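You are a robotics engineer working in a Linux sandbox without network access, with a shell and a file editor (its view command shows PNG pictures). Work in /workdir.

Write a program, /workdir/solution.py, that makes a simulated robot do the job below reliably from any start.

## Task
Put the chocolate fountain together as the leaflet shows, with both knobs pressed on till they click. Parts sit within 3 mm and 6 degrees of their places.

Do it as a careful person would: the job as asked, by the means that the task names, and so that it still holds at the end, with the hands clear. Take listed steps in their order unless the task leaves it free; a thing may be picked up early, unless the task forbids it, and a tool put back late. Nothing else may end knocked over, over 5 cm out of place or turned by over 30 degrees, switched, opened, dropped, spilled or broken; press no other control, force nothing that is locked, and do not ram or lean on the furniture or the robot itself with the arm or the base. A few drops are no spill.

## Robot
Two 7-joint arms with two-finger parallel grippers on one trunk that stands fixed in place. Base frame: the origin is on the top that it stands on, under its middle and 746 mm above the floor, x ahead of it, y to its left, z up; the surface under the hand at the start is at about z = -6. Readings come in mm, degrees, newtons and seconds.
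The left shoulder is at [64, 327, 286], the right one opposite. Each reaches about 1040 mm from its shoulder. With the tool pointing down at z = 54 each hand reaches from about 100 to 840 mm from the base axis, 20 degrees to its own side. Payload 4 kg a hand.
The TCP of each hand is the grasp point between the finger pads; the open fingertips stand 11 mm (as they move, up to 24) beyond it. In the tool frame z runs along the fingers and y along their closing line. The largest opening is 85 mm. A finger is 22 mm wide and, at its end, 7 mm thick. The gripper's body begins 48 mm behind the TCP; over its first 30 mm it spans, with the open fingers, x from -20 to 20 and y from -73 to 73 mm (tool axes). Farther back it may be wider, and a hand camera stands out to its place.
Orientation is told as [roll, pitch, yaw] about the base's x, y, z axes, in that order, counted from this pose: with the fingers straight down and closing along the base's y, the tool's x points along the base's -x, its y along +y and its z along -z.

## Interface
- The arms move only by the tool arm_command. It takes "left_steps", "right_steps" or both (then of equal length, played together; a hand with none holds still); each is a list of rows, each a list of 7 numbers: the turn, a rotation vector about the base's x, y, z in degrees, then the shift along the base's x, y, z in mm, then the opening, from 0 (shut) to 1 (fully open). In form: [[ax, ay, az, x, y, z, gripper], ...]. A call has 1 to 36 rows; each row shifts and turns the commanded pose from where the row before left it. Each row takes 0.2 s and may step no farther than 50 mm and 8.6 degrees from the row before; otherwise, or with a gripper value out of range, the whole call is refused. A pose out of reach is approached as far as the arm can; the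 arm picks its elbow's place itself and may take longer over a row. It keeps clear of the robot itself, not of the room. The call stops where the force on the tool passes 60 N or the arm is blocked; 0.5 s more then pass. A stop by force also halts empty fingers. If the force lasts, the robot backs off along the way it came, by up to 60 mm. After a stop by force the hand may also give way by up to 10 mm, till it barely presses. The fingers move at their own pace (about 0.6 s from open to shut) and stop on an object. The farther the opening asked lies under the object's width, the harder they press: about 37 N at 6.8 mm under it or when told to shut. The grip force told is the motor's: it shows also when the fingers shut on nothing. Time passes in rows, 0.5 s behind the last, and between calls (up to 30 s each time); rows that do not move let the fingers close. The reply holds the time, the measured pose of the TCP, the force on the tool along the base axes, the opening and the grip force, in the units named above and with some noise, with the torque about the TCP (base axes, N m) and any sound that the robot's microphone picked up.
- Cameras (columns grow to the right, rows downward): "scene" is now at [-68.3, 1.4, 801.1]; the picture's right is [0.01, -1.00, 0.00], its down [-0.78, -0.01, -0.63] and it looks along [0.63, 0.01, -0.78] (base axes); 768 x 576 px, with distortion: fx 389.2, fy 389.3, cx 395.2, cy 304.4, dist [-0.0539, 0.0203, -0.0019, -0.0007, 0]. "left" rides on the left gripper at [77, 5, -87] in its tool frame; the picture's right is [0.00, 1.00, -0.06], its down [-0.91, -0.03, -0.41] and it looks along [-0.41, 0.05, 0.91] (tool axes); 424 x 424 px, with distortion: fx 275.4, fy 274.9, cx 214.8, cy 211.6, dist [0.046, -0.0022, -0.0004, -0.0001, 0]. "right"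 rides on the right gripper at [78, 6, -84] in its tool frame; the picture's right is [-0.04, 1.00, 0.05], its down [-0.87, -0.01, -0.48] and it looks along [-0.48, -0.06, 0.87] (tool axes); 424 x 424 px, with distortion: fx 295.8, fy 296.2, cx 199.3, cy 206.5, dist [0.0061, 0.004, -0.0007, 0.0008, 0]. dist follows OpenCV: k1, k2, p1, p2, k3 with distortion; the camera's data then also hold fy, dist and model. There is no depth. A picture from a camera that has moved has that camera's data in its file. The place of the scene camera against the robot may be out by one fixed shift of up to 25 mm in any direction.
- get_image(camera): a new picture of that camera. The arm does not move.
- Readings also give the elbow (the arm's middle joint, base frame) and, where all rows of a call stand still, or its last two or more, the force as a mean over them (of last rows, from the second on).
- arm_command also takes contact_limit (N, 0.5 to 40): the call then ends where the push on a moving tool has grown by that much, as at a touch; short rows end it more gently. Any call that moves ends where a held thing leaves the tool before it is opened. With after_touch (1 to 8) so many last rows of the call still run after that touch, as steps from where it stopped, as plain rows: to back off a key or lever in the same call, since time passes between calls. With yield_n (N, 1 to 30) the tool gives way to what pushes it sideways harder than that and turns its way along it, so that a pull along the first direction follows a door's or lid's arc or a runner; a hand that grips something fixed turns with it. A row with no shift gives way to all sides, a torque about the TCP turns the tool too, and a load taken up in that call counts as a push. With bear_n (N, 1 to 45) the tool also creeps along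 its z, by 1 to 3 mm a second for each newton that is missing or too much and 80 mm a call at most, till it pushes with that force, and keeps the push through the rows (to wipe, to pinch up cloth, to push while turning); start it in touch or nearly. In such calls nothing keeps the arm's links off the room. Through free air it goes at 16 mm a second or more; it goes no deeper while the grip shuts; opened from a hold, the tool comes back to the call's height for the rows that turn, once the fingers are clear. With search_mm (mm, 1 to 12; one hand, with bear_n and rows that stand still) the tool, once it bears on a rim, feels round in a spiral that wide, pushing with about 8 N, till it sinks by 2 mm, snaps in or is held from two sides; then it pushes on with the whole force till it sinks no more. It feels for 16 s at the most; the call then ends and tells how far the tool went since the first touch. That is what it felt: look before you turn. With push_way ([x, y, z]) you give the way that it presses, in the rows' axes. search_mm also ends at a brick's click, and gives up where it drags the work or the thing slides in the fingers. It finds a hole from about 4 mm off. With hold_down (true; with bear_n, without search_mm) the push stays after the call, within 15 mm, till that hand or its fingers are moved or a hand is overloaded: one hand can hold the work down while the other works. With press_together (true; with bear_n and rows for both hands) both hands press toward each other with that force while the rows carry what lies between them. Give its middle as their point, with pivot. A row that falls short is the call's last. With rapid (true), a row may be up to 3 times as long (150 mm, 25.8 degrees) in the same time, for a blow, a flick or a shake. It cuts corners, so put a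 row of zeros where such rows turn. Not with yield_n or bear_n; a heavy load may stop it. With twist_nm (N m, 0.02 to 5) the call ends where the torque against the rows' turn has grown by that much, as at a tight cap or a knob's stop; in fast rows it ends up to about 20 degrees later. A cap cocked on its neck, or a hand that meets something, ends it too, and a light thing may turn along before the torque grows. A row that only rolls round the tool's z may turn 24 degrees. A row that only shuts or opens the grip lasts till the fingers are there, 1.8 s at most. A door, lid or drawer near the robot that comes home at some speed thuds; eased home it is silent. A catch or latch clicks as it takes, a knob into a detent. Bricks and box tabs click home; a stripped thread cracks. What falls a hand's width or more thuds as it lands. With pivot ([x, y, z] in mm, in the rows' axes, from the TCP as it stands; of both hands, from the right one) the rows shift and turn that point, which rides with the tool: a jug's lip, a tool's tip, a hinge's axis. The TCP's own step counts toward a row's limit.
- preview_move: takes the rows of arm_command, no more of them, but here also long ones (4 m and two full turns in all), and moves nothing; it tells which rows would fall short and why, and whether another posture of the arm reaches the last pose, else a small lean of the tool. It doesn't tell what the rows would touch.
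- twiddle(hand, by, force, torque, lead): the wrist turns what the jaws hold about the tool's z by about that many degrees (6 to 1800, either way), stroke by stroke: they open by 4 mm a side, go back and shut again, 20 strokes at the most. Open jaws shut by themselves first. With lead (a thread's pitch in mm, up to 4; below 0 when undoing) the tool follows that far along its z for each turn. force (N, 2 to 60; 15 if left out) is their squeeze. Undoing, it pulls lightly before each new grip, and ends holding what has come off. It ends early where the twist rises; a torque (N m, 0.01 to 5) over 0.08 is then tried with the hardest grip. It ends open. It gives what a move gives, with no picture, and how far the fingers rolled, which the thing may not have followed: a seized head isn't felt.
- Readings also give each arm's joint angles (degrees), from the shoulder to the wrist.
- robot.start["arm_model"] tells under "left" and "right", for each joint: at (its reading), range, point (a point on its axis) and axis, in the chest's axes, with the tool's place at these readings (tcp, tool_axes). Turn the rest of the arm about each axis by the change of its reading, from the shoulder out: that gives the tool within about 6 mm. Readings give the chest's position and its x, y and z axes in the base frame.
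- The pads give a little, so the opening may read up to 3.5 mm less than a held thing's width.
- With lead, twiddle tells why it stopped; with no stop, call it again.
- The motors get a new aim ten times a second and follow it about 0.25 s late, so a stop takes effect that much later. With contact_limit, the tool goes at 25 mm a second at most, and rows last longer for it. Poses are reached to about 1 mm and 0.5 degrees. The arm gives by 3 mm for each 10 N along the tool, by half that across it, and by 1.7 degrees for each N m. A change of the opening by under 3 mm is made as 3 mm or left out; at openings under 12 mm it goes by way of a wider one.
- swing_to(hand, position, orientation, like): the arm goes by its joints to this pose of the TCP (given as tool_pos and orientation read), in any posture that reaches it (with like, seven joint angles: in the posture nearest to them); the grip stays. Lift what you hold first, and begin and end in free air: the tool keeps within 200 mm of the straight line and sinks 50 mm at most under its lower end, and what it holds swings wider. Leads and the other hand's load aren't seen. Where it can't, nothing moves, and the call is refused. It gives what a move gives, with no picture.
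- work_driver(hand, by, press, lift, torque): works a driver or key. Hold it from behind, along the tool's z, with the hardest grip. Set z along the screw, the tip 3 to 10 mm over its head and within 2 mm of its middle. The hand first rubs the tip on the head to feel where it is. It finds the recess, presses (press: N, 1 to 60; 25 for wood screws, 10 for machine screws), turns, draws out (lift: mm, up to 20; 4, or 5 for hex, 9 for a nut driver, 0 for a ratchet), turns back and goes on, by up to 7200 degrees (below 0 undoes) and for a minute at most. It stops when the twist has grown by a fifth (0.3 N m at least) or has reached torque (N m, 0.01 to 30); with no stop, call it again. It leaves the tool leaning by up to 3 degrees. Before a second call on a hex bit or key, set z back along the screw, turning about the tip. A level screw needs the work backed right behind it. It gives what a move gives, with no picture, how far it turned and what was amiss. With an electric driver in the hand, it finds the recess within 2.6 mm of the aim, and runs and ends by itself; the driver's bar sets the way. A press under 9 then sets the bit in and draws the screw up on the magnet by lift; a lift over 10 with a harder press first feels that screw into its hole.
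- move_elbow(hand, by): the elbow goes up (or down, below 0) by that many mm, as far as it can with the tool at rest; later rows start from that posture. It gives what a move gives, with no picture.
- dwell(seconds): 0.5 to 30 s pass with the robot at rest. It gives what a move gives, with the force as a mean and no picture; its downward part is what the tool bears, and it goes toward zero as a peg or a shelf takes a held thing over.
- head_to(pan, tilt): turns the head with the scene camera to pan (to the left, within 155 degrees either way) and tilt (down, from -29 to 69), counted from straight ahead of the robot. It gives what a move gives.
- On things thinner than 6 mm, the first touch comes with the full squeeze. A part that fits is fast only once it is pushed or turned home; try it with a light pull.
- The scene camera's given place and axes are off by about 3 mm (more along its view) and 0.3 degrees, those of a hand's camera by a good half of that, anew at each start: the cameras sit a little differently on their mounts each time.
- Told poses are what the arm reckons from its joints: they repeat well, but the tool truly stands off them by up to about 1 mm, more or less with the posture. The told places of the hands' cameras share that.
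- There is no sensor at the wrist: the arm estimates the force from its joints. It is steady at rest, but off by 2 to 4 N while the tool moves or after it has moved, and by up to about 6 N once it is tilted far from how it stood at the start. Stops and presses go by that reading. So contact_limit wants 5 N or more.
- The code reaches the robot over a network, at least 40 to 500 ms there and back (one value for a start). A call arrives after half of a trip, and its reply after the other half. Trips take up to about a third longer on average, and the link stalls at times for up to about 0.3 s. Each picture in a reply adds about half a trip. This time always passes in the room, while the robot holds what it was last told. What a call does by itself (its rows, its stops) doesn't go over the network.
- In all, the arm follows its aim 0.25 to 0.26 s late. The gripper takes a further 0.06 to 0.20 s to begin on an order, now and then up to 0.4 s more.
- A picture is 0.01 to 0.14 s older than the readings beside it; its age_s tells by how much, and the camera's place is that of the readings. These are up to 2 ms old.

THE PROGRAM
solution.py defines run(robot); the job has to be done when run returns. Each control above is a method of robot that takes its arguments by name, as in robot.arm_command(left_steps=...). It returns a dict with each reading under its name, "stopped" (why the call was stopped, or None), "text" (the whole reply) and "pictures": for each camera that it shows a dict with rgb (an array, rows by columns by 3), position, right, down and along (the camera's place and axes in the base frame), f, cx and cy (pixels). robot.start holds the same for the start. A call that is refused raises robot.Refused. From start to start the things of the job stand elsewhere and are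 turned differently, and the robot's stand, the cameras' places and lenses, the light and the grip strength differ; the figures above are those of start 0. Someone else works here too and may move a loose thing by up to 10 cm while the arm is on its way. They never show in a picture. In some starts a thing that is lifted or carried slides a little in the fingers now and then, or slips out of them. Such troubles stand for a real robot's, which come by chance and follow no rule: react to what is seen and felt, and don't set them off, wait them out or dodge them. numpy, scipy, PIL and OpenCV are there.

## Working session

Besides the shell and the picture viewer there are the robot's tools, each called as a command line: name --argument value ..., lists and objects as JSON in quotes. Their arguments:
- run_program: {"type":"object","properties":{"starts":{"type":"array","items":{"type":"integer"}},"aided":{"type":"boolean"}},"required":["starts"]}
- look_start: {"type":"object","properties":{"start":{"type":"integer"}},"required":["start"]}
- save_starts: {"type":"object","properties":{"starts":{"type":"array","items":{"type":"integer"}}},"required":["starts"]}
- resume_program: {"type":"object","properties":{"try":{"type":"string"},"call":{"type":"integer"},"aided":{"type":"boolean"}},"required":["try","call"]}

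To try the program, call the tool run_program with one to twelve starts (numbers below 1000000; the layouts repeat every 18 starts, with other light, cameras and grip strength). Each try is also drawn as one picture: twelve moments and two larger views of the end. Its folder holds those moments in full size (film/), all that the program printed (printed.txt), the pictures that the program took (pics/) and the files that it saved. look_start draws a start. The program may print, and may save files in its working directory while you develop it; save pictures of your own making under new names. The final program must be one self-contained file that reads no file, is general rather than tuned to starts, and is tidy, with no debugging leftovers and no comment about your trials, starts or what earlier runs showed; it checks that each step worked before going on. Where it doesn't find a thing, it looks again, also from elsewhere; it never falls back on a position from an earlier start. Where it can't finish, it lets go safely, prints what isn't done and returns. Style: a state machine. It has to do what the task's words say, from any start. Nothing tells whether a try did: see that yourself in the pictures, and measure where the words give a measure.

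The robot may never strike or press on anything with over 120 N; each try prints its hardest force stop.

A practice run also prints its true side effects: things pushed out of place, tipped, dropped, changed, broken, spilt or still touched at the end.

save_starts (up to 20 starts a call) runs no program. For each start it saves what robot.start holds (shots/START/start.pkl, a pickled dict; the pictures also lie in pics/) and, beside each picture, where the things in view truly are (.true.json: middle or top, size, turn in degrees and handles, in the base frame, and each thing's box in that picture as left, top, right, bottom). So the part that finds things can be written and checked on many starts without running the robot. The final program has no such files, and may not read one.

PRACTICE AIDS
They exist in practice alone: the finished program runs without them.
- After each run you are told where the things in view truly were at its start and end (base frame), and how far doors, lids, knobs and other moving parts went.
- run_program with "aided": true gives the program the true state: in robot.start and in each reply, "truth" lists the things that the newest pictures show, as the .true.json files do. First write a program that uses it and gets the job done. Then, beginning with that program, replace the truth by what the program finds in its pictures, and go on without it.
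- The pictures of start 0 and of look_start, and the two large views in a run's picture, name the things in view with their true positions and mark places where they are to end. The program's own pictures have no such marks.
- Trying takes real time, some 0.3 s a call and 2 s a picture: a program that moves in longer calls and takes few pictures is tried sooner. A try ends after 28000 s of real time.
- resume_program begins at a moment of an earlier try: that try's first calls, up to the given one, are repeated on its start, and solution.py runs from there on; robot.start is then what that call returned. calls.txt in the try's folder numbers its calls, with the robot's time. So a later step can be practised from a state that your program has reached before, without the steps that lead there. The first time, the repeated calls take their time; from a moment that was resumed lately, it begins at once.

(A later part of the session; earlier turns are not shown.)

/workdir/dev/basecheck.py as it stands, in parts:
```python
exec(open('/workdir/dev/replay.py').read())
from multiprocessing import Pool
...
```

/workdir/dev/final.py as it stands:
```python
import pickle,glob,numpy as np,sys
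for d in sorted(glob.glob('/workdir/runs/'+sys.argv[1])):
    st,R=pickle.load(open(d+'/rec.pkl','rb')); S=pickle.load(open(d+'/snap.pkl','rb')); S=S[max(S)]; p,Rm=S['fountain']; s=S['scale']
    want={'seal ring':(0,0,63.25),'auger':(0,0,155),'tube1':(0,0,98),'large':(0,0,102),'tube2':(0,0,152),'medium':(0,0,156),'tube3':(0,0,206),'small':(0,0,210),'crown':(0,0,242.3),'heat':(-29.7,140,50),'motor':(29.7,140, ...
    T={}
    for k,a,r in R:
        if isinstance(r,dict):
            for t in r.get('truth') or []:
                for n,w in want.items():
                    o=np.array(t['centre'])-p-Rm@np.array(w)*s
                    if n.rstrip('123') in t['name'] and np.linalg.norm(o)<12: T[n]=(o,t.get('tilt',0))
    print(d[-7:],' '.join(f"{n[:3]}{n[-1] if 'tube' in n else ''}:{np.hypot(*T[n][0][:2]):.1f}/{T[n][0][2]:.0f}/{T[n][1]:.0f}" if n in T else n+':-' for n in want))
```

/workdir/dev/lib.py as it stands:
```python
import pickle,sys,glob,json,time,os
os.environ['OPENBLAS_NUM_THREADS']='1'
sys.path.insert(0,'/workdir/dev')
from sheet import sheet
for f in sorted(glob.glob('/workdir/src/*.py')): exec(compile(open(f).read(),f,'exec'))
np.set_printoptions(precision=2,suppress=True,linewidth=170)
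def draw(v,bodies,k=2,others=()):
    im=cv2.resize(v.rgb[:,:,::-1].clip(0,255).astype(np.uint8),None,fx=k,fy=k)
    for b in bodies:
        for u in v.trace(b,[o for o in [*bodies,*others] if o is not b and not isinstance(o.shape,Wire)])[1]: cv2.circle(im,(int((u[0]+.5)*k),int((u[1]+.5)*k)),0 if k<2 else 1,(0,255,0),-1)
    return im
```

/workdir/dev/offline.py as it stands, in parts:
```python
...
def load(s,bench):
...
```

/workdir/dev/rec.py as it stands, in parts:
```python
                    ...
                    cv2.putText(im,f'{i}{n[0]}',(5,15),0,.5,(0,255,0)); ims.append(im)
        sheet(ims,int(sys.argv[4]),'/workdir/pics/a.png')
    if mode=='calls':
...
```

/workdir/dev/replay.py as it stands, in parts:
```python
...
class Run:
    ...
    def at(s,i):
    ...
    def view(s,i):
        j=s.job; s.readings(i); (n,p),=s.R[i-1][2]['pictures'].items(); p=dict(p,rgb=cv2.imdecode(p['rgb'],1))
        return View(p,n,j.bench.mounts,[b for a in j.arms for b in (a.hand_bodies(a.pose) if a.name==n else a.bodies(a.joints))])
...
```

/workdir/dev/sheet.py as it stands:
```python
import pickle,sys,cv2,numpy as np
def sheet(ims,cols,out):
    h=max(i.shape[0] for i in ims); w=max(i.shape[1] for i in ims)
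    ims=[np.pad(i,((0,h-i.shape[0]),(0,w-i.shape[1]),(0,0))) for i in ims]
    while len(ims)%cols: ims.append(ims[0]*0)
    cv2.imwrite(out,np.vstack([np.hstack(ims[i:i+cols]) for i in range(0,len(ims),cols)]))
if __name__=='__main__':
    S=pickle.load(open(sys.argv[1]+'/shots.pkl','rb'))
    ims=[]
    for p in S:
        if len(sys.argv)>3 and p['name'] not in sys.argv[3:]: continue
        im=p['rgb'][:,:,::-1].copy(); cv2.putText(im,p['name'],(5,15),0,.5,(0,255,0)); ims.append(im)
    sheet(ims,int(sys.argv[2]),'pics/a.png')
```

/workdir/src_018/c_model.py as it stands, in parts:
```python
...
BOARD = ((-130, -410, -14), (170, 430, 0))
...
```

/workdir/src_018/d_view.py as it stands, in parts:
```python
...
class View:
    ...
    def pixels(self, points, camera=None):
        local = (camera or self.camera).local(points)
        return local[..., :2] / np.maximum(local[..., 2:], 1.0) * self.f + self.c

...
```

```bash
cd /workdir; for d in runs/019*; do echo $d; grep -E 'SETBACK|SURVEY|thud|STOP|REFUSED' $d/log.txt | cut -c1-150; done; python3 dev/final.py '019*'
```

```text
runs/019_start85
[46] SURVEY [590.69 -54.     6.35] 93.21 cpu 66.51 lost []
[212]    HEARD thud
[212]    STOP swing_to stopped (left hand): the held thing left the tool; the commanded pose is now the measured one
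[212] SETBACK in carry the part has left the left hand
[228] SETBACK in grasp the tube is not where it was
[361]    STOP arm_command stopped in row 8 (left hand): the held thing left the tool; the commanded pose is now the measured one
[361] SETBACK in grasp the part has left the left hand
runs/019_start86
[53] SURVEY [510.4  -64.71   4.75] 95.92 cpu 55.99 lost []
[53] SETBACK in choose there is no way to take the seal ring
[459] SETBACK in grasp the motor knob is not where it was
runs/019_start87
[51] SURVEY [559.75 -47.41   8.83] 99.50 cpu 87.51 lost []
runs/019_start88
[45] SURVEY [ 596.7  -108.17   10.87] 92.96 cpu 80.92 lost []
[209]    STOP arm_command stopped in row 6 (left hand): the held thing left the tool; the commanded pose is now the measured one
[209] SETBACK in grasp the part has left the left hand
[302] REFUSED swing_to it found no way there; nothing moved
[428]    STOP arm_command stopped in row 5 (right hand): it sank and bears again, or is held from two sides; the commanded pose is now the measured on
runs/019_start89
[53] SURVEY [ 583.47 -120.41    4.73] 93.65 cpu 103.35 lost []
[136]    HEARD thud
[136]    STOP swing_to stopped (left hand): the held thing left the tool; the commanded pose is now the measured one
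[136] SETBACK in carry the part has left the left hand
[388]    STOP swing_to stopped (right hand): the held thing left the tool; the commanded pose is now the measured one
[388] SETBACK in carry the part has left the right hand
[513]    STOP arm_command stopped in row 5 (left hand): it sank and bears again, or is held from two sides; the commanded pose is now the measured one
runs/019_start90
[50] SURVEY [512.34   4.12   7.92] 97.48 cpu 87.92 lost []
[259] SETBACK in choose there is no way to take the tube
runs/019_start91
[52] SURVEY [ 544.22 -143.2     5.46] 97.04 cpu 119.16 lost []
[233] SETBACK in grasp the medium tier is not where it was
[292] REFUSED swing_to it found no way there; nothing moved
[294] REFUSED swing_to it found no way there; nothing moved
runs/019_start92
[46] SURVEY [529.6 -24.3   5.6] 99.33 cpu 44.16 lost []
[394]    STOP arm_command stopped in row 5 (left hand): it sank and bears again, or is held from two sides; the commanded pose is now the measured one
runs/019_start93
[47] SURVEY [510.27 -17.     7.71] 95.52 cpu 80.62 lost []
runs/019_start94
[60] SURVEY [590.71 -24.04   9.  ] 99.60 cpu 60.13 lost []
[401]    STOP arm_command stopped in row 5 (left hand): it sank and bears again, or is held from two sides; the commanded pose is now the measured one
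runs/019_start95
[49] SURVEY [568.17  23.56   5.25] 92.24 cpu 224.79 lost ['crown']
[331]    STOP swing_to stopped (right hand): the held thing left the tool; the commanded pose is now the measured one
[331] SETBACK in carry the part has left the right hand
runs/019_start96
[42] SURVEY [540.2  -19.7   10.44] 92.95 cpu 53.72 lost []
start85 sea:3.0/1/0 aug:1.7/0/0 tub1:1.0/0/0 lar:1.3/1/0 tub2:1.0/-0/0 med:0.3/0/0 tub3:1.7/1/0 sma:1.3/-0/0 cro:1.3/1/0 hea:1.0/0/0 mot:1.8/0/0
start86 sea:1.7/1/0 aug:0.5/-0/0 tub1:0.5/0/0 lar:1.4/0/0 tub2:0.5/0/0 med:0.7/-0/0 tub3:1.4/-0/0 sma:0.5/-0/0 cro:0.5/-0/0 hea:0.5/-1/0 mot:0.9/-1/0
start87 sea:2.8/0/0 aug:0.6/-0/0 tub1:1.3/-0/0 lar:0.5/-0/0 tub2:0.6/-0/0 med:0.6/-0/0 tub3:0.5/-1/0 sma:0.5/-1/0 cro:0.5/0/0 hea:0.5/-1/0 mot:0.4/-1/0
start88 sea:2.1/0/0 aug:0.3/1/0 tub1:0.3/0/0 lar:0.3/0/0 tub2:0.3/1/0 med:0.3/1/0 tub3:1.2/1/0 sma:1.3/1/0 cro:1.2/1/0 hea:1.0/-0/0 mot:0.8/-0/0
start89 sea:2.8/0/0 aug:0.8/0/0 tub1:0.6/0/0 lar:0.6/-0/0 tub2:0.6/-0/0 med:0.7/0/0 tub3:0.6/0/0 sma:0.6/1/0 cro:0.7/0/0 hea:3.5/-1/0 mot:3.2/-1/0
start90 sea:2.5/-1/0 aug:1.1/-1/0 tub1:0.4/-0/0 lar:0.9/-0/0 tub2:0.4/-1/0 med:0.4/-1/0 tub3:0.7/-1/0 sma:1.1/-1/0 cro:0.4/-0/0 hea:0.9/-1/0 mot:0.9/-1/0
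start91 sea:2.1/0/0 aug:0.3/0/0 tub1:0.3/-1/0 lar:0.3/-0/0 tub2:1.1/0/0 med:0.8/0/0 tub3:1.1/-0/0 sma:1.1/-0/0 cro:0.8/0/0 hea:0.5/-1/0 mot:1.0/-1/0
start92 sea:1.4/1/0 aug:0.9/0/0 tub1:0.9/0/0 lar:0.9/0/0 tub2:0.9/0/0 med:0.8/0/0 tub3:0.9/-0/0 sma:0.8/-0/0 cro:0.9/1/0 hea:1.1/-0/0 mot:0.0/-0/0
start93 sea:2.4/1/0 aug:0.3/0/0 tub1:0.7/1/0 lar:0.7/1/0 tub2:0.7/0/0 med:2.0/0/0 tub3:0.7/1/0 sma:0.7/1/0 cro:0.7/1/0 hea:0.8/-0/0 mot:0.3/-0/0
start94 sea:2.3/0/0 aug:0.3/-0/0 tub1:1.2/-1/0 lar:1.0/-1/0 tub2:0.7/-0/0 med:0.3/-0/0 tub3:0.3/-0/0 sma:0.3/-0/0 cro:0.3/-0/0 hea:0.2/-1/0 mot:0.2/-1/0
start95 sea:2.0/-1/0 aug:0.9/-0/0 tub1:0.9/-1/0 lar:1.0/-0/0 tub2:1.0/-0/0 med:1.0/-0/0 tube3:- small:- crown:- heat:- motor:-
start96 sea:1.3/-0/0 aug:1.8/-1/0 tub1:1.8/-1/0 lar:1.8/-0/0 tub2:1.8/-1/0 med:2.2/-0/0 tub3:0.8/0/0 sma:1.5/-1/0 cro:2.2/0/0 hea:0.9/-1/0 mot:1.7/-1/0
```

```bash
cd /workdir; sed -n '/== plan medium/,$p' runs/019_start95/log.txt | cut -c1-170 | grep -v -E 'shifts|base ' | tail -70; python3 dev/rec.py 019_start95 truth 0 tube | tail -12
```

```text
[279] == plan medium tier right [ 655. -348.   23.] tilt 45 az 90 cost 0.32 2.98 cpu 0.94 clock 625.40
[284] look 0.48 [0.63 0.82 0.  ] 0.00 [0.48 0.43]
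[287] look 0.46 [ 0.11  0.27 -0.  ] 0.00 [0.46 0.41]
[289] look 0.52 [-0.06  0.17  0.  ] 0.00 [0.52 0.47]
[291] grasp 42.43 41.30 30.1
[293] carry [568.17  23.56 131.62] 0.52
[300] held 2 [0.43 0.41 0.41 0.41 0.4 ] [-0.25 -0.86  0.62] [ 0.13 -0.66  0.14]
[304] held 2 [0.43 0.41 0.41 0.41 0.41] [ 1.37  0.16 -1.71] [-0.1  -0.16 -0.1 ]
[309] touch 1.62 -8 [-0.1 -0.9  1.2]
[309] release 1.62 [-0.1 -0.9  1.2]
[314] over medium tier 2 [0.48 0.48 0.11 0.48] [-0.1  -0.31  0.2 ] 0.49
[314] == plan tube right [387. 309.  10.] tilt 70 az 186 cost 0.58 6.71 cpu 2.72 clock 692.10
[322] look 0.52 [ 0.11  0.47 -0.16] 1.06 [0.52 0.47]
[325] look 0.58 [-0.11 -0.03 -0.09] 0.57 [0.58 0.53]
[327] look 0.65 [-0.   -0.02  0.12] 0.77 [0.65 0.59]
[329] grasp 28.04 28.50 32.2
[330] carry [568.17  23.56 166.68] 0.87
[331]    STOP swing_to stopped (right hand): the held thing left the tool; the commanded pose is now the measured one
[331] SETBACK in carry the part has left the right hand
q[348] look 0.58 [0.01 1.08 0.  ] 0.00 [0.58 0.53]
q[348] look 0.57 [-0.45  0.62  0.  ] 0.00 [0.57 0.51]
[348] over tube 4 [0.1  0.14 0.02 0.09] [-0.01  1.75  1.7 ] 1.37
q[348] locate tube upright_poses 0.38 None None
q[348] locate tube fallen_poses 0.38 None None
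q[348] locate tube propped_poses 0.38 None None
[348] SEARCH [568.17  23.56   5.25] 92.24 cpu 22.97 lost ['tube']
q[392] look 0.60 [-0.73  0.87  0.  ] 0.00 [0.6  0.55]
q[392] look 0.45 [-0.21  0.54  0.54] 0.24 [0.45 0.4 ]
q[392] look 0.53 [ 0.46 -0.69 -0.  ] 0.00 [0.53 0.48]
q[392] look 0.60 [ 1.08  0.43 -0.  ] 0.00 [0.6  0.55]
[392] over tube 15 [0.15 0.15 0.06 0.11] [ 2.98  0.71 -0.51] 2.88
q[392] locate tube upright_poses 0.38 None None
q[392] locate tube fallen_poses 0.38 None None
q[392] locate tube propped_poses 0.38 None None
[392] SEARCH [568.17  23.56   5.25] 92.24 cpu 167.75 lost ['tube']
q[446] look 0.59 [ 0.33 -0.16  0.  ] 0.00 [0.59 0.54]
q[446] look 0.39 [ 0.18  0.5  -0.49] 2.52 [0.39 0.34]
q[446] look 0.63 [-0.18 -0.27 -0.  ] 0.00 [0.63 0.58]
q[446] look 0.63 [ 0.07 -0.57 -0.  ] 0.00 [0.63 0.58]
[446] over tube 15 [0.11 0.11 0.05 0.11] [-3.53 -1.62  0.67] 2.16
q[446] locate tube upright_poses 0.38 None None
q[446] locate tube fallen_poses 0.38 None None
q[446] locate tube propped_poses 0.38 None None
[446] SEARCH [568.17  23.56   5.25] 92.24 cpu 158.96 lost ['tube']
q[491] look 0.59 [ 0.15 -0.29 -0.  ] 0.00 [0.59 0.54]
q[491] look 0.44 [0.17 0.19 1.51] 1.52 [0.44 0.39]
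q[491] look 0.58 [ 0.45  0.93 -0.  ] 0.00 [0.58 0.53]
q[491] look 0.56 [-0.48  1.24  0.  ] 0.00 [0.56 0.51]
[491] over tube 15 [0.15 0.15 0.07 0.11] [ 0.88  1.74 -0.02] 2.78
q[491] locate tube upright_poses 0.38 None None
q[491] locate tube fallen_poses 0.38 None None
q[491] locate tube propped_poses 0.38 None None
[491] SEARCH [568.17  23.56   5.25] 92.24 cpu 158.72 lost ['tube']
q[537] look 0.55 [ 0.4  -0.36 -0.  ] 0.00 [0.55 0.5 ]
q[537] look 0.48 [-0.44 -0.9  -1.01] 2.11 [0.48 0.43]
q[537] look 0.56 [-0.04 -0.34  0.  ] 0.00 [0.56 0.51]
q[537] look 0.62 [ 0.13 -1.18 -0.  ] 0.00 [0.62 0.57]
[537] over tube 14 [0.2  0.2  0.11 0.22] [-3.69 -0.6   0.06] 2.28
q[537] locate tube upright_poses 0.38 None None
q[537] locate tube fallen_poses 0.38 None None
q[537] locate tube propped_poses 0.38 None None
[537] SEARCH [568.17  23.56   5.25] 92.24 cpu 159.44 lost ['tube']
[537] REPORT ['tube', 'small tier', 'crown', 'heat knob', 'motor knob'] 1343.30
274 tower tube [568.0, 24.0, 146.0] 2 [116.0, 175.0] 
275 tower tube [569.0, 24.0, 145.0] 0 [116.0, 174.0] 
306 tower tube [569.0, 24.0, 95.0] 1 [66.0, 124.0] 
306 tower tube [569.0, 22.0, 145.0] 1 [116.0, 174.0] 
307 tower tube [569.0, 23.0, 145.0] 1 [116.0, 174.0] 
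308 tower tube [568.0, 23.0, 145.0] 1 [116.0, 174.0] 
310 tower tube [569.0, 23.0, 145.0] 0 [116.0, 174.0] 
329 tower tube [387.0, 308.0, 9.0] 90 [-14.0, 33.0] 
330 tower tube [388.0, 308.0, 54.0] 90 [31.0, 77.0] 
331 tower tube [301.0, 276.0, 11.0] 89 [-16.0, 38.0] 
332 tower tube [218.0, 360.0, 10.0] 90 [-17.0, 37.0] 
333 tower tube [197.0, 380.0, 10.0] 90 [-17.0, 37.0] 
```

View /workdir/runs/019_start95/film.png

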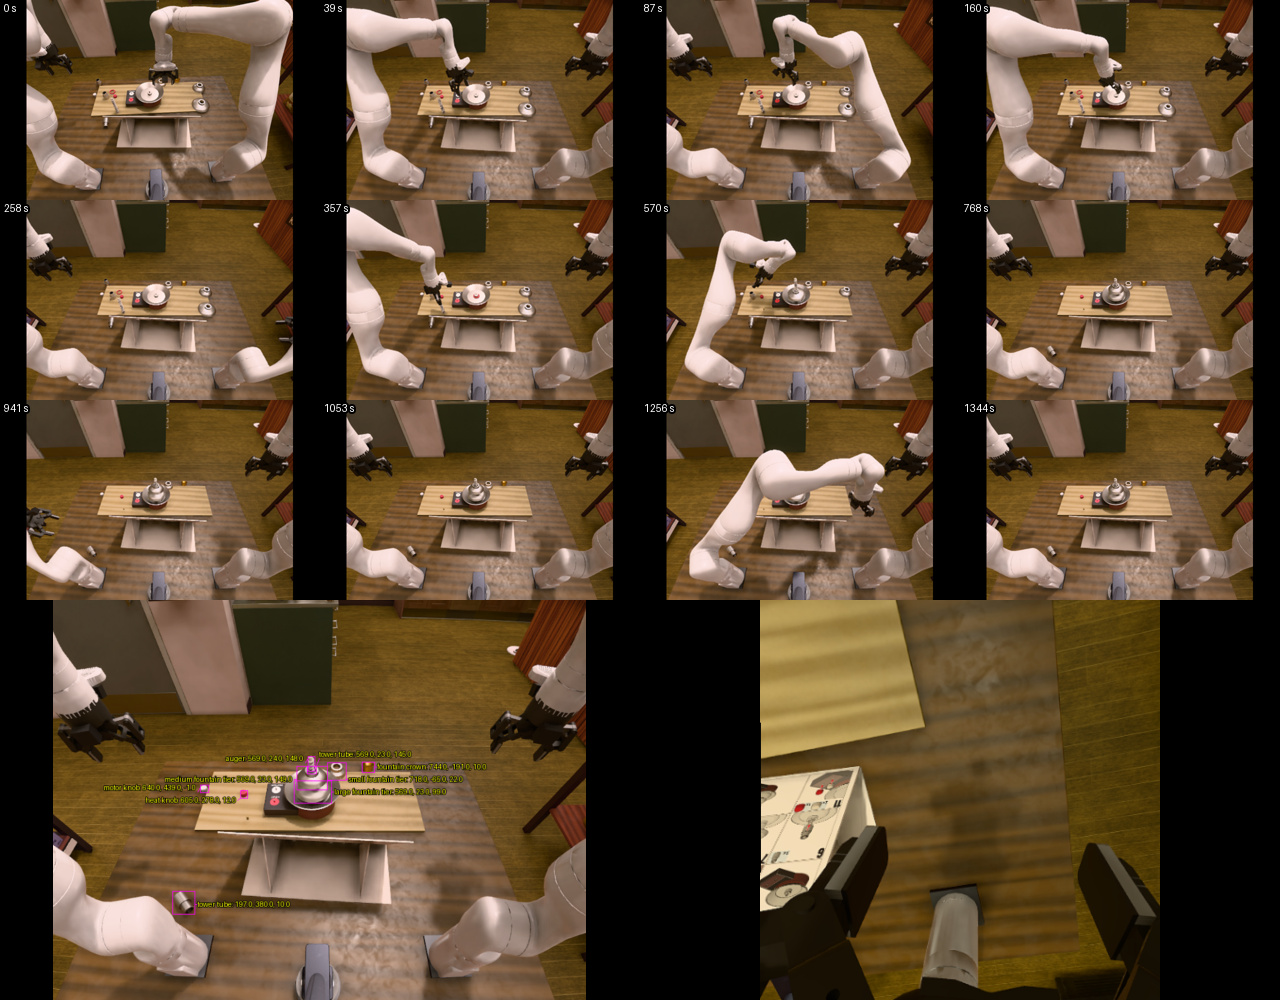

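```bash
cd /workdir; cat dev/ring.py; cat dev/final.py; python3 dev/ring.py '019*'
```

```text
import pickle,glob,numpy as np,sys
for d in sorted(glob.glob('/workdir/runs/'+sys.argv[1])):
    st,R=pickle.load(open(d+'/rec.pkl','rb')); SS=pickle.load(open(d+'/snap.pkl','rb')); S=SS[max(SS)]; p,Rm=S['fountain']; s=S['scale']
    last=None; out=[]; cen=[]; ser=[]
    for i,(k,a,r) in enumerate(R):
        if isinstance(r,dict):
            Z=SS[min([n for n in SS if n>i] or [max(SS)])]
            for t in r.get('truth') or []:
                o=np.array(t['centre'])-p
                if np.hypot(*o[:2])<5 and t['name']!='seal ring' and Z['state']=='grasp': cen.append(o[:2])
                if t['name']=='seal ring' and np.hypot(*o[:2])<8 and o[2]<68*s:
                    if last is None or np.linalg.norm(o[:2]-last)>1.1: ser.append((i+1,11-Z['todo'],Z['state'][0],o[:2])); last=o[:2]
                    end=o[:2]
    c=np.mean(cen,axis=0) if cen else np.zeros(2)
    print(d[-2:],c.round(1),' '.join(f"| {i} s{n}{z} {(o-c).round(1)}" for i,n,z,o in ser),'END',np.hypot(*(end-c)).round(1))
import pickle,glob,numpy as np,sys
for d in sorted(glob.glob('/workdir/runs/'+sys.argv[1])):
    st,R=pickle.load(open(d+'/rec.pkl','rb')); S=pickle.load(open(d+'/snap.pkl','rb')); S=S[max(S)]; p,Rm=S['fountain']; s=S['scale']
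    want={'seal ring':(0,0,63.25),'auger':(0,0,155),'tube1':(0,0,98),'large':(0,0,102),'tube2':(0,0,152),'medium':(0,0,156),'tube3':(0,0,206),'small':(0,0,210),'crown':(0,0,242.3),'heat':(-29.7,140,50),'motor':(29.7,140,50)}
    T={}
    for k,a,r in R:
        if isinstance(r,dict):
            for t in r.get('truth') or []:
                for n,w in want.items():
                    o=np.array(t['centre'])-p-Rm@np.array(w)*s
                    if n.rstrip('123') in t['name'] and np.linalg.norm(o)<12: T[n]=(o,t.get('tilt',0))
    print(d[-7:],' '.join(f"{n[:3]}{n[-1] if 'tube' in n else ''}:{np.hypot(*T[n][0][:2]):.1f}/{T[n][0][2]:.0f}/{T[n][1]:.0f}" if n in T else n+':-' for n in want))
85 [ 0.5 -0.2] | 74 s0v [ 0.8 -0.8] | 76 s0v [-0.2 -2.8] END 2.8
86 [-0.6 -0.6] | 126 s0v [0.2 1.3] | 232 s3v [2.2 1.3] | 234 s3v [1.2 2.3] | 245 s4g [2.2 1.3] | 246 s4g [0.2 2.3] | 262 s4a [2.2 1.3] | 265 s4v [0.2 2.3] | 266 s4v [2.2 1.3] END 2.5
87 [ 0.3 -0. ] | 81 s0v [-1.  -0.6] | 83 s0v [-2.  -1.6] | 153 s2v [-3.   0.4] END 3.1
88 [0.3 0.4] | 72 s0v [-0.  -1.2] | 75 s0v [-1.  -2.2] | 76 s0v [-3.  -0.2] | 153 s2v [-2.   0.8] END 2.2
89 [ 0.6 -0.1] | 80 s0v [0.9 0.5] | 82 s0v [-2.1  0.5] | 474 s9v [-3.1  1.5] END 3.5
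90 [-0.   0.3] | 77 s0v [-1.3 -0.4] | 79 s0v [-0.3  2.6] | 186 s3v [0.7 1.6] END 2.3
91 [ 0.2 -0. ] | 78 s0v [ 0.5 -0.8] | 80 s0v [0.5 2.2] | 151 s2v [1.5 1.2] END 2.0
92 [-0.6 -0.7] | 78 s0v [1. 1.] | 80 s0v [ 2. -0.] | 153 s2v [1. 3.] | 180 s3v [2. 1.] END 2.2
93 [0.4 0.1] | 77 s0v [-0.7 -0.1] | 79 s0v [-1.7  1.9] END 2.5
94 [-0.3 -0.2] | 88 s0v [ 0.6 -0.8] | 90 s0v [1.6 1.2] | 160 s2v [2.6 0.2] END 2.6
95 [0.6 0.1] | 124 s0v [ 0.2 -0.6] | 126 s0v [-1.8 -1.6] END 2.4
96 [ 1.5 -0.5] | 73 s0v [ 0.2 -0.8] | 75 s0v [-1.8 -0.8] | 191 s3v [-2.8  0.2] | 229 s4v [-1.8 -0.8] END 1.9
```

```bash
cd /workdir; python3 dev/rec.py 019_start85 calls 68-80 | cut -c1-250; python3 dev/rec.py 019_start85 truth 60 ring; python3 dev/rec.py 019_start87 truth 70 ring; python3 dev/rec.py 019_start89 truth 70 ring;  python3 dev/rec.py 019_start89 truth 0 base; python3 - <<'EOF'
import pickle
st,R=pickle.load(open('/workdir/runs/019_start85/rec.pkl','rb'))
for i in (50,70,73,74,75,76,80):
    print(i,[t for t in R[i-1][2].get('truth') or [] if 'ring' in t['name']])
EOF
```

```text
68 arm_command {'left_steps': ('1x sum', [-0.0, 0.0, -0.0, -0.0, -0.2, 0.4], 33.9), 'contact_limit': 6} -> (183.3, [591.4, -54.4, 106.9], [-0.3, 0.3, 0.6], 34.0, 0.1, '', {"left joints allow a turn about the tool's z of": [220.0, -170.0]})
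69 arm_command {'left_steps': ('3x sum', [-0.0, 0.0, 0.0, 0.0, 0.0, -4.3], 33.9), 'contact_limit': 6} -> (184.5, [591.5, -54.4, 102.1], [0.0, -0.7, 0.9], 34.0, 0.4, '', {"left joints allow a turn about the tool's z of": [220.0, -170.0]})
70 arm_command {'left_steps': ('2x sum', [0.0, 0.0, 0.0, 0.0, 0.0, 0.0], 38.9)} -> (185.7, [591.5, -54.3, 101.9], [0.0, -0.8, 1.2], 39.3, 0.1, '', {"left joints allow a turn about the tool's z of": [220.0, -170.0]})
71 arm_command {'left_steps': ('1x sum', [0.0, -0.0, -0.0, 0.0, 0.0, -0.4], 38.9), 'contact_limit': 6} -> (186.5, [591.5, -54.3, 102.0], [0.0, -0.8, 1.0], 39.3, 0.1, '', {"left joints allow a turn about the tool's z of": [220.0, -170.0]})
72 arm_command {'left_steps': ('5x sum', [-0.0, 0.0, 0.0, 0.0, 0.0, -4.6], 38.9), 'contact_limit': 6} -> (188.1, [591.3, -54.5, 97.1], [0.7, -1.0, 2.0], 39.3, 0.1, '', {"left joints allow a turn about the tool's z of": [220.0, -170.0]})
73 arm_command {'left_steps': ('1x sum', [0.0, -0.0, -0.0, 0.0, 0.0, -0.2], 38.9), 'contact_limit': 6} -> (188.9, [591.4, -54.5, 97.5], [0.8, -0.8, 1.9], 39.3, 0.0, '', {"left joints allow a turn about the tool's z of": [220.0, -170.0]})
74 arm_command {'left_steps': ('4x sum', [-0.0, 0.0, 0.0, 0.0, 0.0, -7.7], 38.9), 'contact_limit': 6} -> (190.3, [591.1, -54.5, 89.7], [-0.1, 0.2, 1.7], 39.3, 0.1, '', {"left joints allow a turn about the tool's z of": [220.0, -170.0]})
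75 arm_command {'left_steps': ('2x sum', [0.0, -0.0, -0.0, 0.0, 0.0, -1.5], 38.9), 'contact_limit': 6} -> (191.3, [591.4, -54.4, 88.6], [-0.2, 0.0, 1.9], 39.3, 0.4, '', {"left joints allow a turn about the tool's z of": [220.0, -170.0]})
76 arm_command {'left_steps': ('6x sum', [0.0, 0.0, 0.0, 0.0, 0.0, -11.8], 85.0)} -> (193.1, [591.4, -54.5, 76.6], [-1.1, -0.3, 1.7], 85.3, 0.1, '', {"left joints allow a turn about the tool's z of": [220.0, -170.0]})
77 arm_command {'left_steps': ('8x sum', [-0.0, -0.0, 0.0, -0.0, -0.0, 70.0], 85.0)} -> (195.2, [591.2, -54.3, 147.0], [1.2, 1.4, -0.3], 85.3, 0.0, '', {"left joints allow a turn about the tool's z of": [220.0, -160.0]})
78 arm_command {'left_steps': ('2x sum', [0.0, 0.0, 0.0, 0.0, 0.0, 0.0], 85.0)} -> (196.2, [591.2, -54.4, 147.3], [1.3, 1.3, 0.1], 85.3, 0.0, '', {"left joints allow a turn about the tool's z of": [220.0, -160.0]})
79 get_image {'camera': 'left'} -> (None, None, None, None, None, '', {'taken': ''})
80 get_image {'camera': 'right'} -> (None, None, None, None, None, '', {'taken': ''})
61 seal ring [592.0, -54.0, 110.0] None 113.0 
65 seal ring [592.0, -55.0, 86.0] None 89.0 
69 seal ring [593.0, -55.0, 82.0] None 85.0 
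70 seal ring [592.0, -55.0, 79.0] None 83.0 
72 seal ring [592.0, -55.0, 74.0] None 78.0 
73 seal ring [592.0, -55.0, 75.0] None 79.0 
74 seal ring [592.0, -55.0, 67.0] None 71.0 
75 seal ring [592.0, -55.0, 66.0] None 69.0 
76 seal ring [591.0, -57.0, 66.0] None 69.0 
71 seal ring [560.0, -48.0, 116.0] None 120.0 
72 seal ring [560.0, -48.0, 91.0] None 95.0 
74 seal ring [560.0, -48.0, 92.0] None 95.0 
75 seal ring [559.0, -48.0, 92.0] None 95.0 
76 seal ring [559.0, -48.0, 88.0] None 91.0 
77 seal ring [559.0, -48.0, 85.0] None 90.0 
79 seal ring [559.0, -48.0, 80.0] None 85.0 
81 seal ring [559.0, -48.0, 72.0] None 75.0 
83 seal ring [558.0, -49.0, 72.0] None 75.0 
153 seal ring [557.0, -47.0, 72.0] None 75.0 
71 seal ring [585.0, -120.0, 84.0] None 87.0 
72 seal ring [584.0, -120.0, 85.0] None 88.0 
73 seal ring [585.0, -120.0, 85.0] None 88.0 
75 seal ring [585.0, -120.0, 81.0] None 84.0 
76 seal ring [585.0, -120.0, 78.0] None 82.0 
78 seal ring [585.0, -120.0, 73.0] None 77.0 
80 seal ring [585.0, -120.0, 65.0] None 69.0 
81 seal ring [585.0, -120.0, 64.0] None 67.0 
82 seal ring [582.0, -120.0, 64.0] None 67.0 
474 seal ring [581.0, -119.0, 64.0] None 67.0 
1 chocolate fountain base [585.0, -85.0, 48.0] 0 [5.0, 91.0] 
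469 chocolate fountain base [583.0, -85.0, 48.0] 0 [5.0, 91.0] 
50 [{'name': 'seal ring', 'centre': [708.0, 244.0, 10.0], 'corners': [[711.0, 264.0, 7.0], [688.0, 245.0, 7.0], [702.0, 225.0, 7.0], [728.0, 240.0, 7.0]], 'top_z': 13.0}]
70 [{'name': 'seal ring', 'centre': [592.0, -55.0, 79.0], 'corners': [[605.0, -39.0, 77.0], [575.0, -44.0, 81.0], [577.0, -68.0, 81.0], [608.0, -69.0, 78.0]], 'top_z': 83.0}]
73 [{'name': 'seal ring', 'centre': [592.0, -55.0, 75.0], 'corners': [[605.0, -39.0, 72.0], [575.0, -44.0, 76.0], [577.0, -68.0, 77.0], [608.0, -69.0, 73.0]], 'top_z': 79.0}]
74 [{'name': 'seal ring', 'centre': [592.0, -55.0, 67.0], 'corners': [[604.0, -39.0, 65.0], [575.0, -44.0, 69.0], [577.0, -68.0, 69.0], [607.0, -69.0, 65.0]], 'top_z': 71.0}]
75 [{'name': 'seal ring', 'centre': [592.0, -55.0, 66.0], 'corners': [[604.0, -39.0, 69.0], [575.0, -44.0, 69.0], [577.0, -68.0, 69.0], [607.0, -69.0, 63.0]], 'top_z': 69.0}]
76 [{'name': 'seal ring', 'centre': [591.0, -57.0, 66.0], 'corners': [[579.0, -41.0, 69.0], [576.0, -71.0, 69.0], [605.0, -71.0, 63.0], [603.0, -41.0, 69.0]], 'top_z': 69.0}]
80 [{'name': 'seal ring', 'centre': [591.0, -57.0, 66.0], 'corners': [[579.0, -41.0, 69.0], [576.0, -70.0, 69.0], [605.0, -71.0, 63.0], [603.0, -41.0, 69.0]], 'top_z': 69.0}]
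```

```bash
cd /workdir; grep -E '^q?\[(53|9[0-9]|10[0-9])\]' runs/019_start86/log.txt | cut -c1-150; echo; grep -E '^q?\[(25[0-9]|26[0-9]|27[0-9]|28[0-9]|29[0-9]|30[0-9]|31[0-9])\]' runs/019_start90/log.txt | cut -c1-150| head -40; grep locate runs/019_start90/log.txt | head -20; echo; grep -E '^q?\[(45[0-9]|46[0-9]|47[0-9]|48[0-9])\]' runs/019_start86/log.txt | cut -c1-150 | head -20; echo;  grep -E '^q?\[(21[2-9]|22[0-9]|23[0-9]|24[0-9])\]' runs/019_start85/log.txt | cut -c1-150 | head -30; echo; grep -E '^q?\[(22[5-9]|23[0-9]|24[0-9]|25[0-9])\]' runs/019_start91/log.txt | cut -c1-150 | head -30; grep locate runs/019_start95/log.txt | head -30
```

```text
q[53] locate large tier upright_poses 0.76 [ 343.24 -153.37   22.99] 0.00
q[53] locate medium tier upright_poses 0.65 [ 347.07 -414.03   22.99] 0.00
q[53] locate small tier upright_poses 0.64 [ 577.6  -274.32   18.71] 14.40
q[53] locate tube upright_poses 0.60 [ 679.26 -104.24   34.5 ] 0.00
q[53] locate tube upright_poses 0.58 [730.   235.96  34.5 ] 0.00
q[53] locate tube upright_poses 0.54 [702.47 306.76  34.5 ] 0.00
q[53] locate crown upright_poses 0.56 [ 428.71 -294.57   17.52] 0.00
q[53] locate seal ring upright_poses 0.36 [779.4   10.86   4.87] 23.54
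q[53] locate heat knob upright_poses 0.60 [822.63 140.49  13.35] 0.00
q[53] locate motor knob upright_poses 0.57 [545.24 171.21  13.35] 0.00
q[53] locate auger upright_poses 0.45 [566.22 163.06  80.54] 0.00
q[53] locate seal ring fallen_poses 0.39 [779.4   10.86   4.87] 23.54
q[53] locate seal ring propped_poses 0.46 [780.62   9.61   7.41] 143.84
[53] SURVEY [510.4  -64.71   4.75] 95.92 cpu 55.99 lost []
[53] SETBACK in choose there is no way to take the seal ring
q[98] base 0.68 0.69 5.53 [-0.29 -0.1   0.  ]
q[99] look 0.76 [ 0.12 -0.23 -0.02] 0.00 [0.76 0.71]
q[99] look 0.59 [ 0.59 -0.73 -0.02] 0.00 [0.59 0.54]
q[99] look 0.57 [-0.55 -0.36 -0.01] 0.81 [0.57 0.52]
q[99] look 0.59 [-0.14 -0.06 -0.02] 0.00 [0.59 0.54]
q[99] look 0.55 [ 0.37 -0.08 -0.02] 0.00 [0.55 0.5 ]
q[99] look 0.55 [ 0.54 -0.1  -0.02] 0.00 [0.55 0.5 ]
q[99] look 0.50 [-0.13 -0.51 -0.02] 0.00 [0.5  0.45]
q[99] look 0.64 [ 0.03  0.06 -0.02] 0.00 [0.64 0.59]
q[99] look 0.58 [ 0.09 -0.41 -0.02] 0.00 [0.58 0.53]
q[99] look 0.45 [-0.23 -0.53 -0.02] 0.00 [0.45 0.4 ]
[99] over seal ring 15 [ 0.   -0.08 -0.08  0.  ] [-0.43 -0.31  1.73] 1.82
q[99] locate seal ring upright_poses 0.47 [779.99  11.25   4.9 ] 25.63
[99] SEARCH [510.4  -64.71   4.75] 95.92 cpu 15.33 lost []
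[99] == plan seal ring right [780.  11.   5.] tilt 30 az 28 cost 0.81 3.36 cpu 0.18 clock 299.90
[102] look 0.67 [ 0.25 -1.26 -0.19] 3.29 [0.67 0.62]
[105] look 0.62 [-0.08 -0.12  0.52] 1.37 [0.62 0.57]
[107] look 0.55 [-0.06 -0.35  0.59] 6.69 [0.55 0.5 ]
[109] grasp 44.12 33.90 0.1

[254] touch 0.41 -8 [ 0.4  2.9 -0.3]
[254] release 0.41 [ 0.4  2.9 -0.3]
q[259] base 0.57 0.57 1.05 [ 0.23 -0.25  0.  ]
q[259] shifts [-0.09  0.66 -0.2 ] [ 0.45 -0.34  1.53] 72.40
[259] over medium tier 2 [0.53 0.53 0.12 0.53] [-0.37 -0.22  0.49] 0.34
[259] SETBACK in choose there is no way to take the tube
q[270] base 0.59 0.65 0.65 [0.61 0.37 0.  ]
q[271] look 0.62 [ 1.29 -0.79  0.12] 0.00 [0.62 0.57]
[271] over tube 4 [0.08 0.08 0.02 0.09] [-2.61  2.32  0.07] 1.12
q[271] locate tube upright_poses 0.38 None None
q[271] locate tube fallen_poses 0.38 None None
q[271] locate tube propped_poses 0.38 None None
[271] SEARCH [512.34   4.12   7.92] 97.48 cpu 17.11 lost ['tube']
q[319] base 0.58 0.58 3.85 [ 0.34 -0.1   0.  ]
q[50] locate large tier upright_poses 0.72 [ 468.5  -183.89   26.32] 0.00
q[50] locate medium tier upright_poses 0.65 [ 643.25 -343.14   26.32] 0.00
q[50] locate small tier upright_poses 0.71 [ 666.98 -207.67   26.32] 0.00
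q[50] locate tube upright_poses 0.56 [621.31 150.91  38.01] 0.00
q[50] locate tube upright_poses 0.51 [562.42 246.8   38.01] 0.00
q[50] locate tube upright_poses 0.38 None None
q[50] locate crown upright_poses 0.64 [ 443.8  -362.06   20.77] 0.00
q[50] locate seal ring upright_poses 0.68 [381.25 368.12  10.98] 0.00
q[50] locate heat knob upright_poses 0.70 [648.6  -21.07  16.53] 0.00
q[50] locate motor knob upright_poses 0.54 [473.61 351.19  16.53] 0.00
q[50] locate auger upright_poses 0.39 [395.29 221.38  84.78] 0.00
q[50] locate tube fallen_poses 0.48 [ 324.48 -165.44   15.94] 88.32
q[50] locate tube propped_poses 0.51 [ 324.48 -165.44   15.94] 88.32
q[271] locate tube upright_poses 0.38 None None
q[271] locate tube fallen_poses 0.38 None None
q[271] locate tube propped_poses 0.38 None None
q[320] locate tube upright_poses 0.38 None None
q[320] locate tube fallen_poses 0.42 [709.66 236.02  14.19] 88.64
q[320] locate tube propped_poses 0.45 [709.66 236.02  14.19] 88.64

[450] press 29 [ 1.62 -0.59 -0.08] [-10.    5.   28.6]
[451]    HEARD snap
[451] press 34 [ 1.62 -0.59 -1.08] [-11.4   5.6  33.6]
[454] == plan motor knob left [545. 171.  13.] tilt 0 az 80 cost 0.15 0.77 cpu 0.35 clock 1015.40
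[456] look 0.58 [-0.69  0.61  0.  ] 0.00 [0.58 0.53]
[459] look 0.10 [0.94 0.46 0.  ] 0.00 [0.1  0.05]
[459] SETBACK in grasp the motor knob is not where it was
q[475] base 0.54 0.54 1.52 [-0.   -0.16  0.  ]
[476] over motor knob 6 [0.16 0.04 0.16 0.09] [ 0.19  3.19 -1.42] 3.29
q[476] locate motor knob upright_poses 0.60 [602.3  187.74  13.33] 0.00
[476] SEARCH [510.4  -64.71   4.75] 95.92 cpu 3.92 lost []
[476] == plan motor knob left [602. 188.  13.] tilt 0 az -80 cost 0.14 0.68 cpu 0.36 clock 1069.50
[478] look 0.59 [-0.11 -0.52  0.  ] 0.00 [0.59 0.54]
[481] look 0.61 [-0.17  0.05  0.  ] 0.00 [0.61 0.56]
[483] look 0.53 [0.01 0.06 0.  ] 0.00 [0.53 0.48]
[485] grasp 25.71 25.20 37.7
[486] carry [616.07  22.93  44.07] 0.22

[212]    HEARD thud
[212]    STOP swing_to stopped (left hand): the held thing left the tool; the commanded pose is now the measured one
[212] SETBACK in carry the part has left the left hand
q[222] base 0.41 0.43 0.89 [0.02 0.58 0.  ]
q[223] look 0.44 [-0.36 -0.18 -0.02] 0.00 [0.44 0.39]
q[223] look 0.62 [-0.29  0.13 -0.02] 0.00 [0.62 0.57]
q[223] look 0.61 [-6.63 -0.44 -0.02] 0.00 [0.61 0.56]
[223] over tube 4 [0.1  0.06 0.05 0.04] [-0.3   0.11 -0.2 ] 0.39
q[223] locate tube upright_poses 0.46 [698.49 254.39  35.24] 0.00
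q[223] locate tube fallen_poses 0.49 [698.49 254.39  35.24] 0.00
[223] SEARCH [590.69 -54.     6.35] 93.21 cpu 3.61 lost []
[223] == plan tube left [698. 254.  35.] tilt 45 az 80 cost 0.33 2.96 cpu 2.35 clock 462.40
[225] look 0.53 [ 1.67 -0.16 -0.  ] 0.00 [0.53 0.48]
[228] look 0.05 [-1.04 -1.   -0.  ] 0.00 [0.05 0.02]
[228] SETBACK in grasp the tube is not where it was

q[227] base 0.56 0.60 1.05 [0.24 0.8  0.  ]
q[227] shifts [ 0.41 -0.52 -0.28] [-0.62 -1.14 -0.46] 49.29
[227] over tube 2 [0.45 0.45 0.3  0.45] [ 0.3  -0.17  0.23] 0.23
[227] == plan medium tier right [ 663. -444.   24.] tilt 45 az 80 cost 0.32 3.00 cpu 1.03 clock 518.20
[233] look 0.04 [ 1.05 -0.01 -0.06] 0.00 [ 0.04 -0.  ]
[233] SETBACK in grasp the medium tier is not where it was
q[242] base 0.63 0.63 0.85 [-0.01  0.2   0.  ]
q[243] look 0.69 [ 0.14  0.51 -0.06] 0.00 [0.69 0.64]
q[243] look 0.50 [-0.6  -0.47 -0.42] 1.32 [0.5  0.45]
q[243] look 0.59 [-0.2  -0.27 -0.06] 0.00 [0.59 0.54]
q[243] look 0.58 [-0.13 -0.11 -0.06] 0.00 [0.58 0.54]
[243] over medium tier 4 [0.12 0.12 0.03 0.11] [ 0.2  -0.77  0.29] 1.18
q[243] locate medium tier upright_poses 0.66 [ 624.27 -375.03   23.89] 0.00
[243] SEARCH [ 544.22 -143.2     5.46] 97.04 cpu 2.33 lost []
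[243] == plan medium tier right [ 624. -375.   24.] tilt 45 az 260 cost 0.32 3.14 cpu 1.00 clock 564.10
[245] look 0.58 [0.3  0.44 0.  ] 0.00 [0.58 0.53]
[248] look 0.55 [0.16 0.   0.  ] 0.00 [0.55 0.5 ]
[250] look 0.54 [0.31 0.48 0.  ] 0.00 [0.54 0.49]
[252] grasp 44.64 44.30 38.1
[253] carry [ 544.22 -143.2   138.41] 0.71
q[49] locate large tier upright_poses 0.62 [ 496.71 -325.33   22.9 ] 0.00
q[49] locate medium tier upright_poses 0.55 [ 655.37 -346.58   22.9 ] 0.00
q[49] locate small tier upright_poses 0.62 [716.07 -65.56  22.9 ] 0.00
q[49] locate tube upright_poses 0.51 [599.62 339.45  33.97] 0.00
q[49] locate tube upright_poses 0.44 [748.26 422.3   21.05] 0.00
q[49] locate tube upright_poses 0.38 None None
q[49] locate crown upright_poses 0.42 None None
q[49] locate seal ring upright_poses 0.68 [652.98 305.31   8.37] 0.00
q[49] locate heat knob upright_poses 0.65 [605.2  277.13  13.63] 0.00
q[49] locate motor knob upright_poses 0.66 [640.52 437.71   0.71] 0.00
q[49] locate auger upright_poses 0.44 [469.33 242.65  78.26] 0.00
q[49] locate tube fallen_poses 0.47 [748.26 422.3   21.05] 0.00
q[49] locate tube fallen_poses 0.49 [387.76 308.66   9.75] 89.45
q[49] locate crown fallen_poses 0.42 None None
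q[49] locate tube propped_poses 0.50 [748.26 422.3   21.05] 0.00
q[49] locate crown propped_poses 0.42 None None
q[96] locate crown upright_poses 0.43 [ 743.74 -192.47   10.24] 22.42
q[96] locate crown fallen_poses 0.46 [ 743.74 -192.47   10.24] 22.42
q[96] locate crown propped_poses 0.49 [ 743.74 -192.47   10.24] 22.42
q[348] locate tube upright_poses 0.38 None None
q[348] locate tube fallen_poses 0.38 None None
q[348] locate tube propped_poses 0.38 None None
q[392] locate tube upright_poses 0.38 None None
q[392] locate tube fallen_poses 0.38 None None
q[392] locate tube propped_poses 0.38 None None
q[446] locate tube upright_poses 0.38 None None
q[446] locate tube fallen_poses 0.38 None None
q[446] locate tube propped_poses 0.38 None None
q[491] locate tube upright_poses 0.38 None None
q[491] locate tube fallen_poses 0.38 None None
```

```bash
cd /workdir; python3 dev/rec.py 019_start89 calls 458-476 | cut -c1-200; cat > dev/table.py <<'EOF'
exec(open('/workdir/dev/replay.py').read())
ims=[]
for n in (85,86,88,89,93,95):
    r=Run(f'019_start{n}'); i=[k for k in r.S if r.S[k]['parts']][0]; j=r.at(i)
    k=[q for q,(c,a,_) in enumerate(r.R,1) if c=='get_image' and a['camera']=='scene'][0]
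    v=r.view(k); X,Y=np.meshgrid(np.arange(1300,-200,-3),np.arange(1100,-1100,-3),indexing='ij')
    pts=np.stack([X,Y,0*X+j.bench.at(BOARD[0])[2]],-1); px=v.pixels(pts).astype(np.float32)
    im=cv2.remap(v.rgb[:,:,::-1].clip(0,255).astype(np.uint8),px,None,cv2.INTER_LINEAR)
    for x in range(0,1201,200): cv2.line(im,(0,(1300-x)//3),(733,(1300-x)//3),(0,255,0)); cv2.putText(im,str(x),(0,(1300-x)//3),0,.4,(0,255,255))
    for y in range(-1000,1001,200): cv2.line(im,((1100-y)//3,0),((1100-y)//3,500),(0,255,0)); cv2.putText(im,str(y),((1100-y)//3,10),0,.4,(0,255,255))
    ims.append(im)
sheet(ims,2,'/workdir/pics/a.png')
EOF
python3 dev/table.py
```

```text
458 swing_to {'hand': 'left', 'position': [772.3, 532.9, 247.5], 'orientation': [-42.7, 36.4, 136.7], 'like': [-16.5, 35.8, 0.8, 93.0, 49.5, -3.8, -5.3]} -> (1054.5, [772.3, 532.3, 247.4], [-1.6, -1.3
459 swing_to {'hand': 'left', 'position': [772.3, 320.6, 113.3], 'orientation': [-38.7, 50.3, 99.1], 'like': [-16.2, 54.3, 0.4, 92.8, 74.5, -44.8, -9.9]} -> (1057.4, [772.8, 320.5, 113.1], [-0.5, -1.4
460 swing_to {'hand': 'left', 'position': [563.5, 155.2, 70.7], 'orientation': [0.0, 83.5, 97.6], 'like': [-15.8, 72.8, 0.0, 92.7, 99.6, -85.7, -14.4]} -> (1060.4, [563.6, 155.1, 71.2], [0.2, 0.5, 0.9
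461 get_image {'camera': 'right'} -> (None, None, None, None, None, '', {'taken': ''})
462 get_image {'camera': 'left'} -> (None, None, None, None, None, '', {'taken': ''})
463 arm_command {'right_steps': ('1x sum', [-0.7, 1.1, -0.1, 0.5, 1.4, -0.3], 15.1), 'contact_limit': 6} -> (1062.5, [559.1, 11.9, 96.0], [-0.8, -1.1, -1.4], 25.3, 39.4, '', {"right joints allow a tur
464 arm_command {'right_steps': ('2x sum', [0.0, 0.0, -0.0, 0.0, -0.0, -8.3], 15.1), 'contact_limit': 6} -> (1063.7, [559.0, 11.9, 87.6], [-0.7, -1.5, -0.5], 25.3, 38.8, '', {"right joints allow a tur
465 get_image {'camera': 'right'} -> (None, None, None, None, None, '', {'taken': ''})
466 get_image {'camera': 'left'} -> (None, None, None, None, None, '', {'taken': ''})
467 arm_command {'right_steps': ('1x sum', [0.0, 0.1, 0.0, -0.4, -0.6, -0.5], 15.1), 'contact_limit': 6} -> (1065.7, [559.3, 12.2, 86.6], [-0.6, -1.1, -0.4], 25.3, 39.4, '', {"right joints allow a tur
468 arm_command {'right_steps': ('10x sum', [-0.0, 0.0, -0.0, 0.0, -0.0, -9.7], 15.1), 'contact_limit': 6} -> (1068.4, [559.2, 12.0, 80.5], [-0.1, -0.7, 0.4], 25.3, 39.3, 'stopped in row 10 (right han
469 arm_command {'right_steps': ('5x sum', [0.0, 0.0, 0.0, 0.0, 0.0, 0.0], 15.1), 'bear_n': 8, 'search_mm': 4, 'push_way': [0, 0, -1]} -> (1086.1, [554.7, 11.3, 73.9], [-1.4, 9.7, 5.4], 25.3, 38.7, ''
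470 arm_command {'right_steps': ('2x sum', [0.0, 0.0, 0.0, 0.0, 0.0, 0.0], 43.1)} -> (1087.9, [554.6, 11.3, 73.9], [-0.6, -0.9, -1.6], 43.5, 0.0, '', {"right joints allow a turn about the tool's z of"
471 arm_command {'right_steps': ('8x sum', [0.0, 0.0, 0.0, 1.0, -0.2, 70.0], 43.1)} -> (1090.2, [556.6, 1.4, 137.7], [-0.6, -1.2, -1.4], 43.5, 0.1, '', {"right joints allow a turn about the tool's z o
472 arm_command {'right_steps': ('2x sum', [0.0, 0.0, 0.0, 0.0, 0.0, 0.0], 85.0)} -> (1091.8, [556.9, 1.5, 137.6], [-0.8, -1.3, -2.0], 84.8, 0.0, '', {"right joints allow a turn about the tool's z of"
473 get_image {'camera': 'right'} -> (None, None, None, None, None, '', {'taken': ''})
474 get_image {'camera': 'left'} -> (None, None, None, None, None, '', {'taken': ''})
475 swing_to {'hand': 'left', 'position': [772.5, 321.1, 114.4], 'orientation': [-38.2, 50.9, 99.7], 'like': [-17.0, 54.3, -0.8, 92.7, 75.1, -44.2, -10.3]} -> (1095.8, [772.4, 321.3, 114.4], [0.3, -1.
476 swing_to {'hand': 'left', 'position': [771.5, 532.8, 247.2], 'orientation': [-42.1, 36.9, 137.2], 'like': [-17.6, 35.7, -0.6, 93.0, 49.8, -3.5, -5.6]} -> (1098.8, [771.2, 533.2, 247.1], [0.4, -1.9
```

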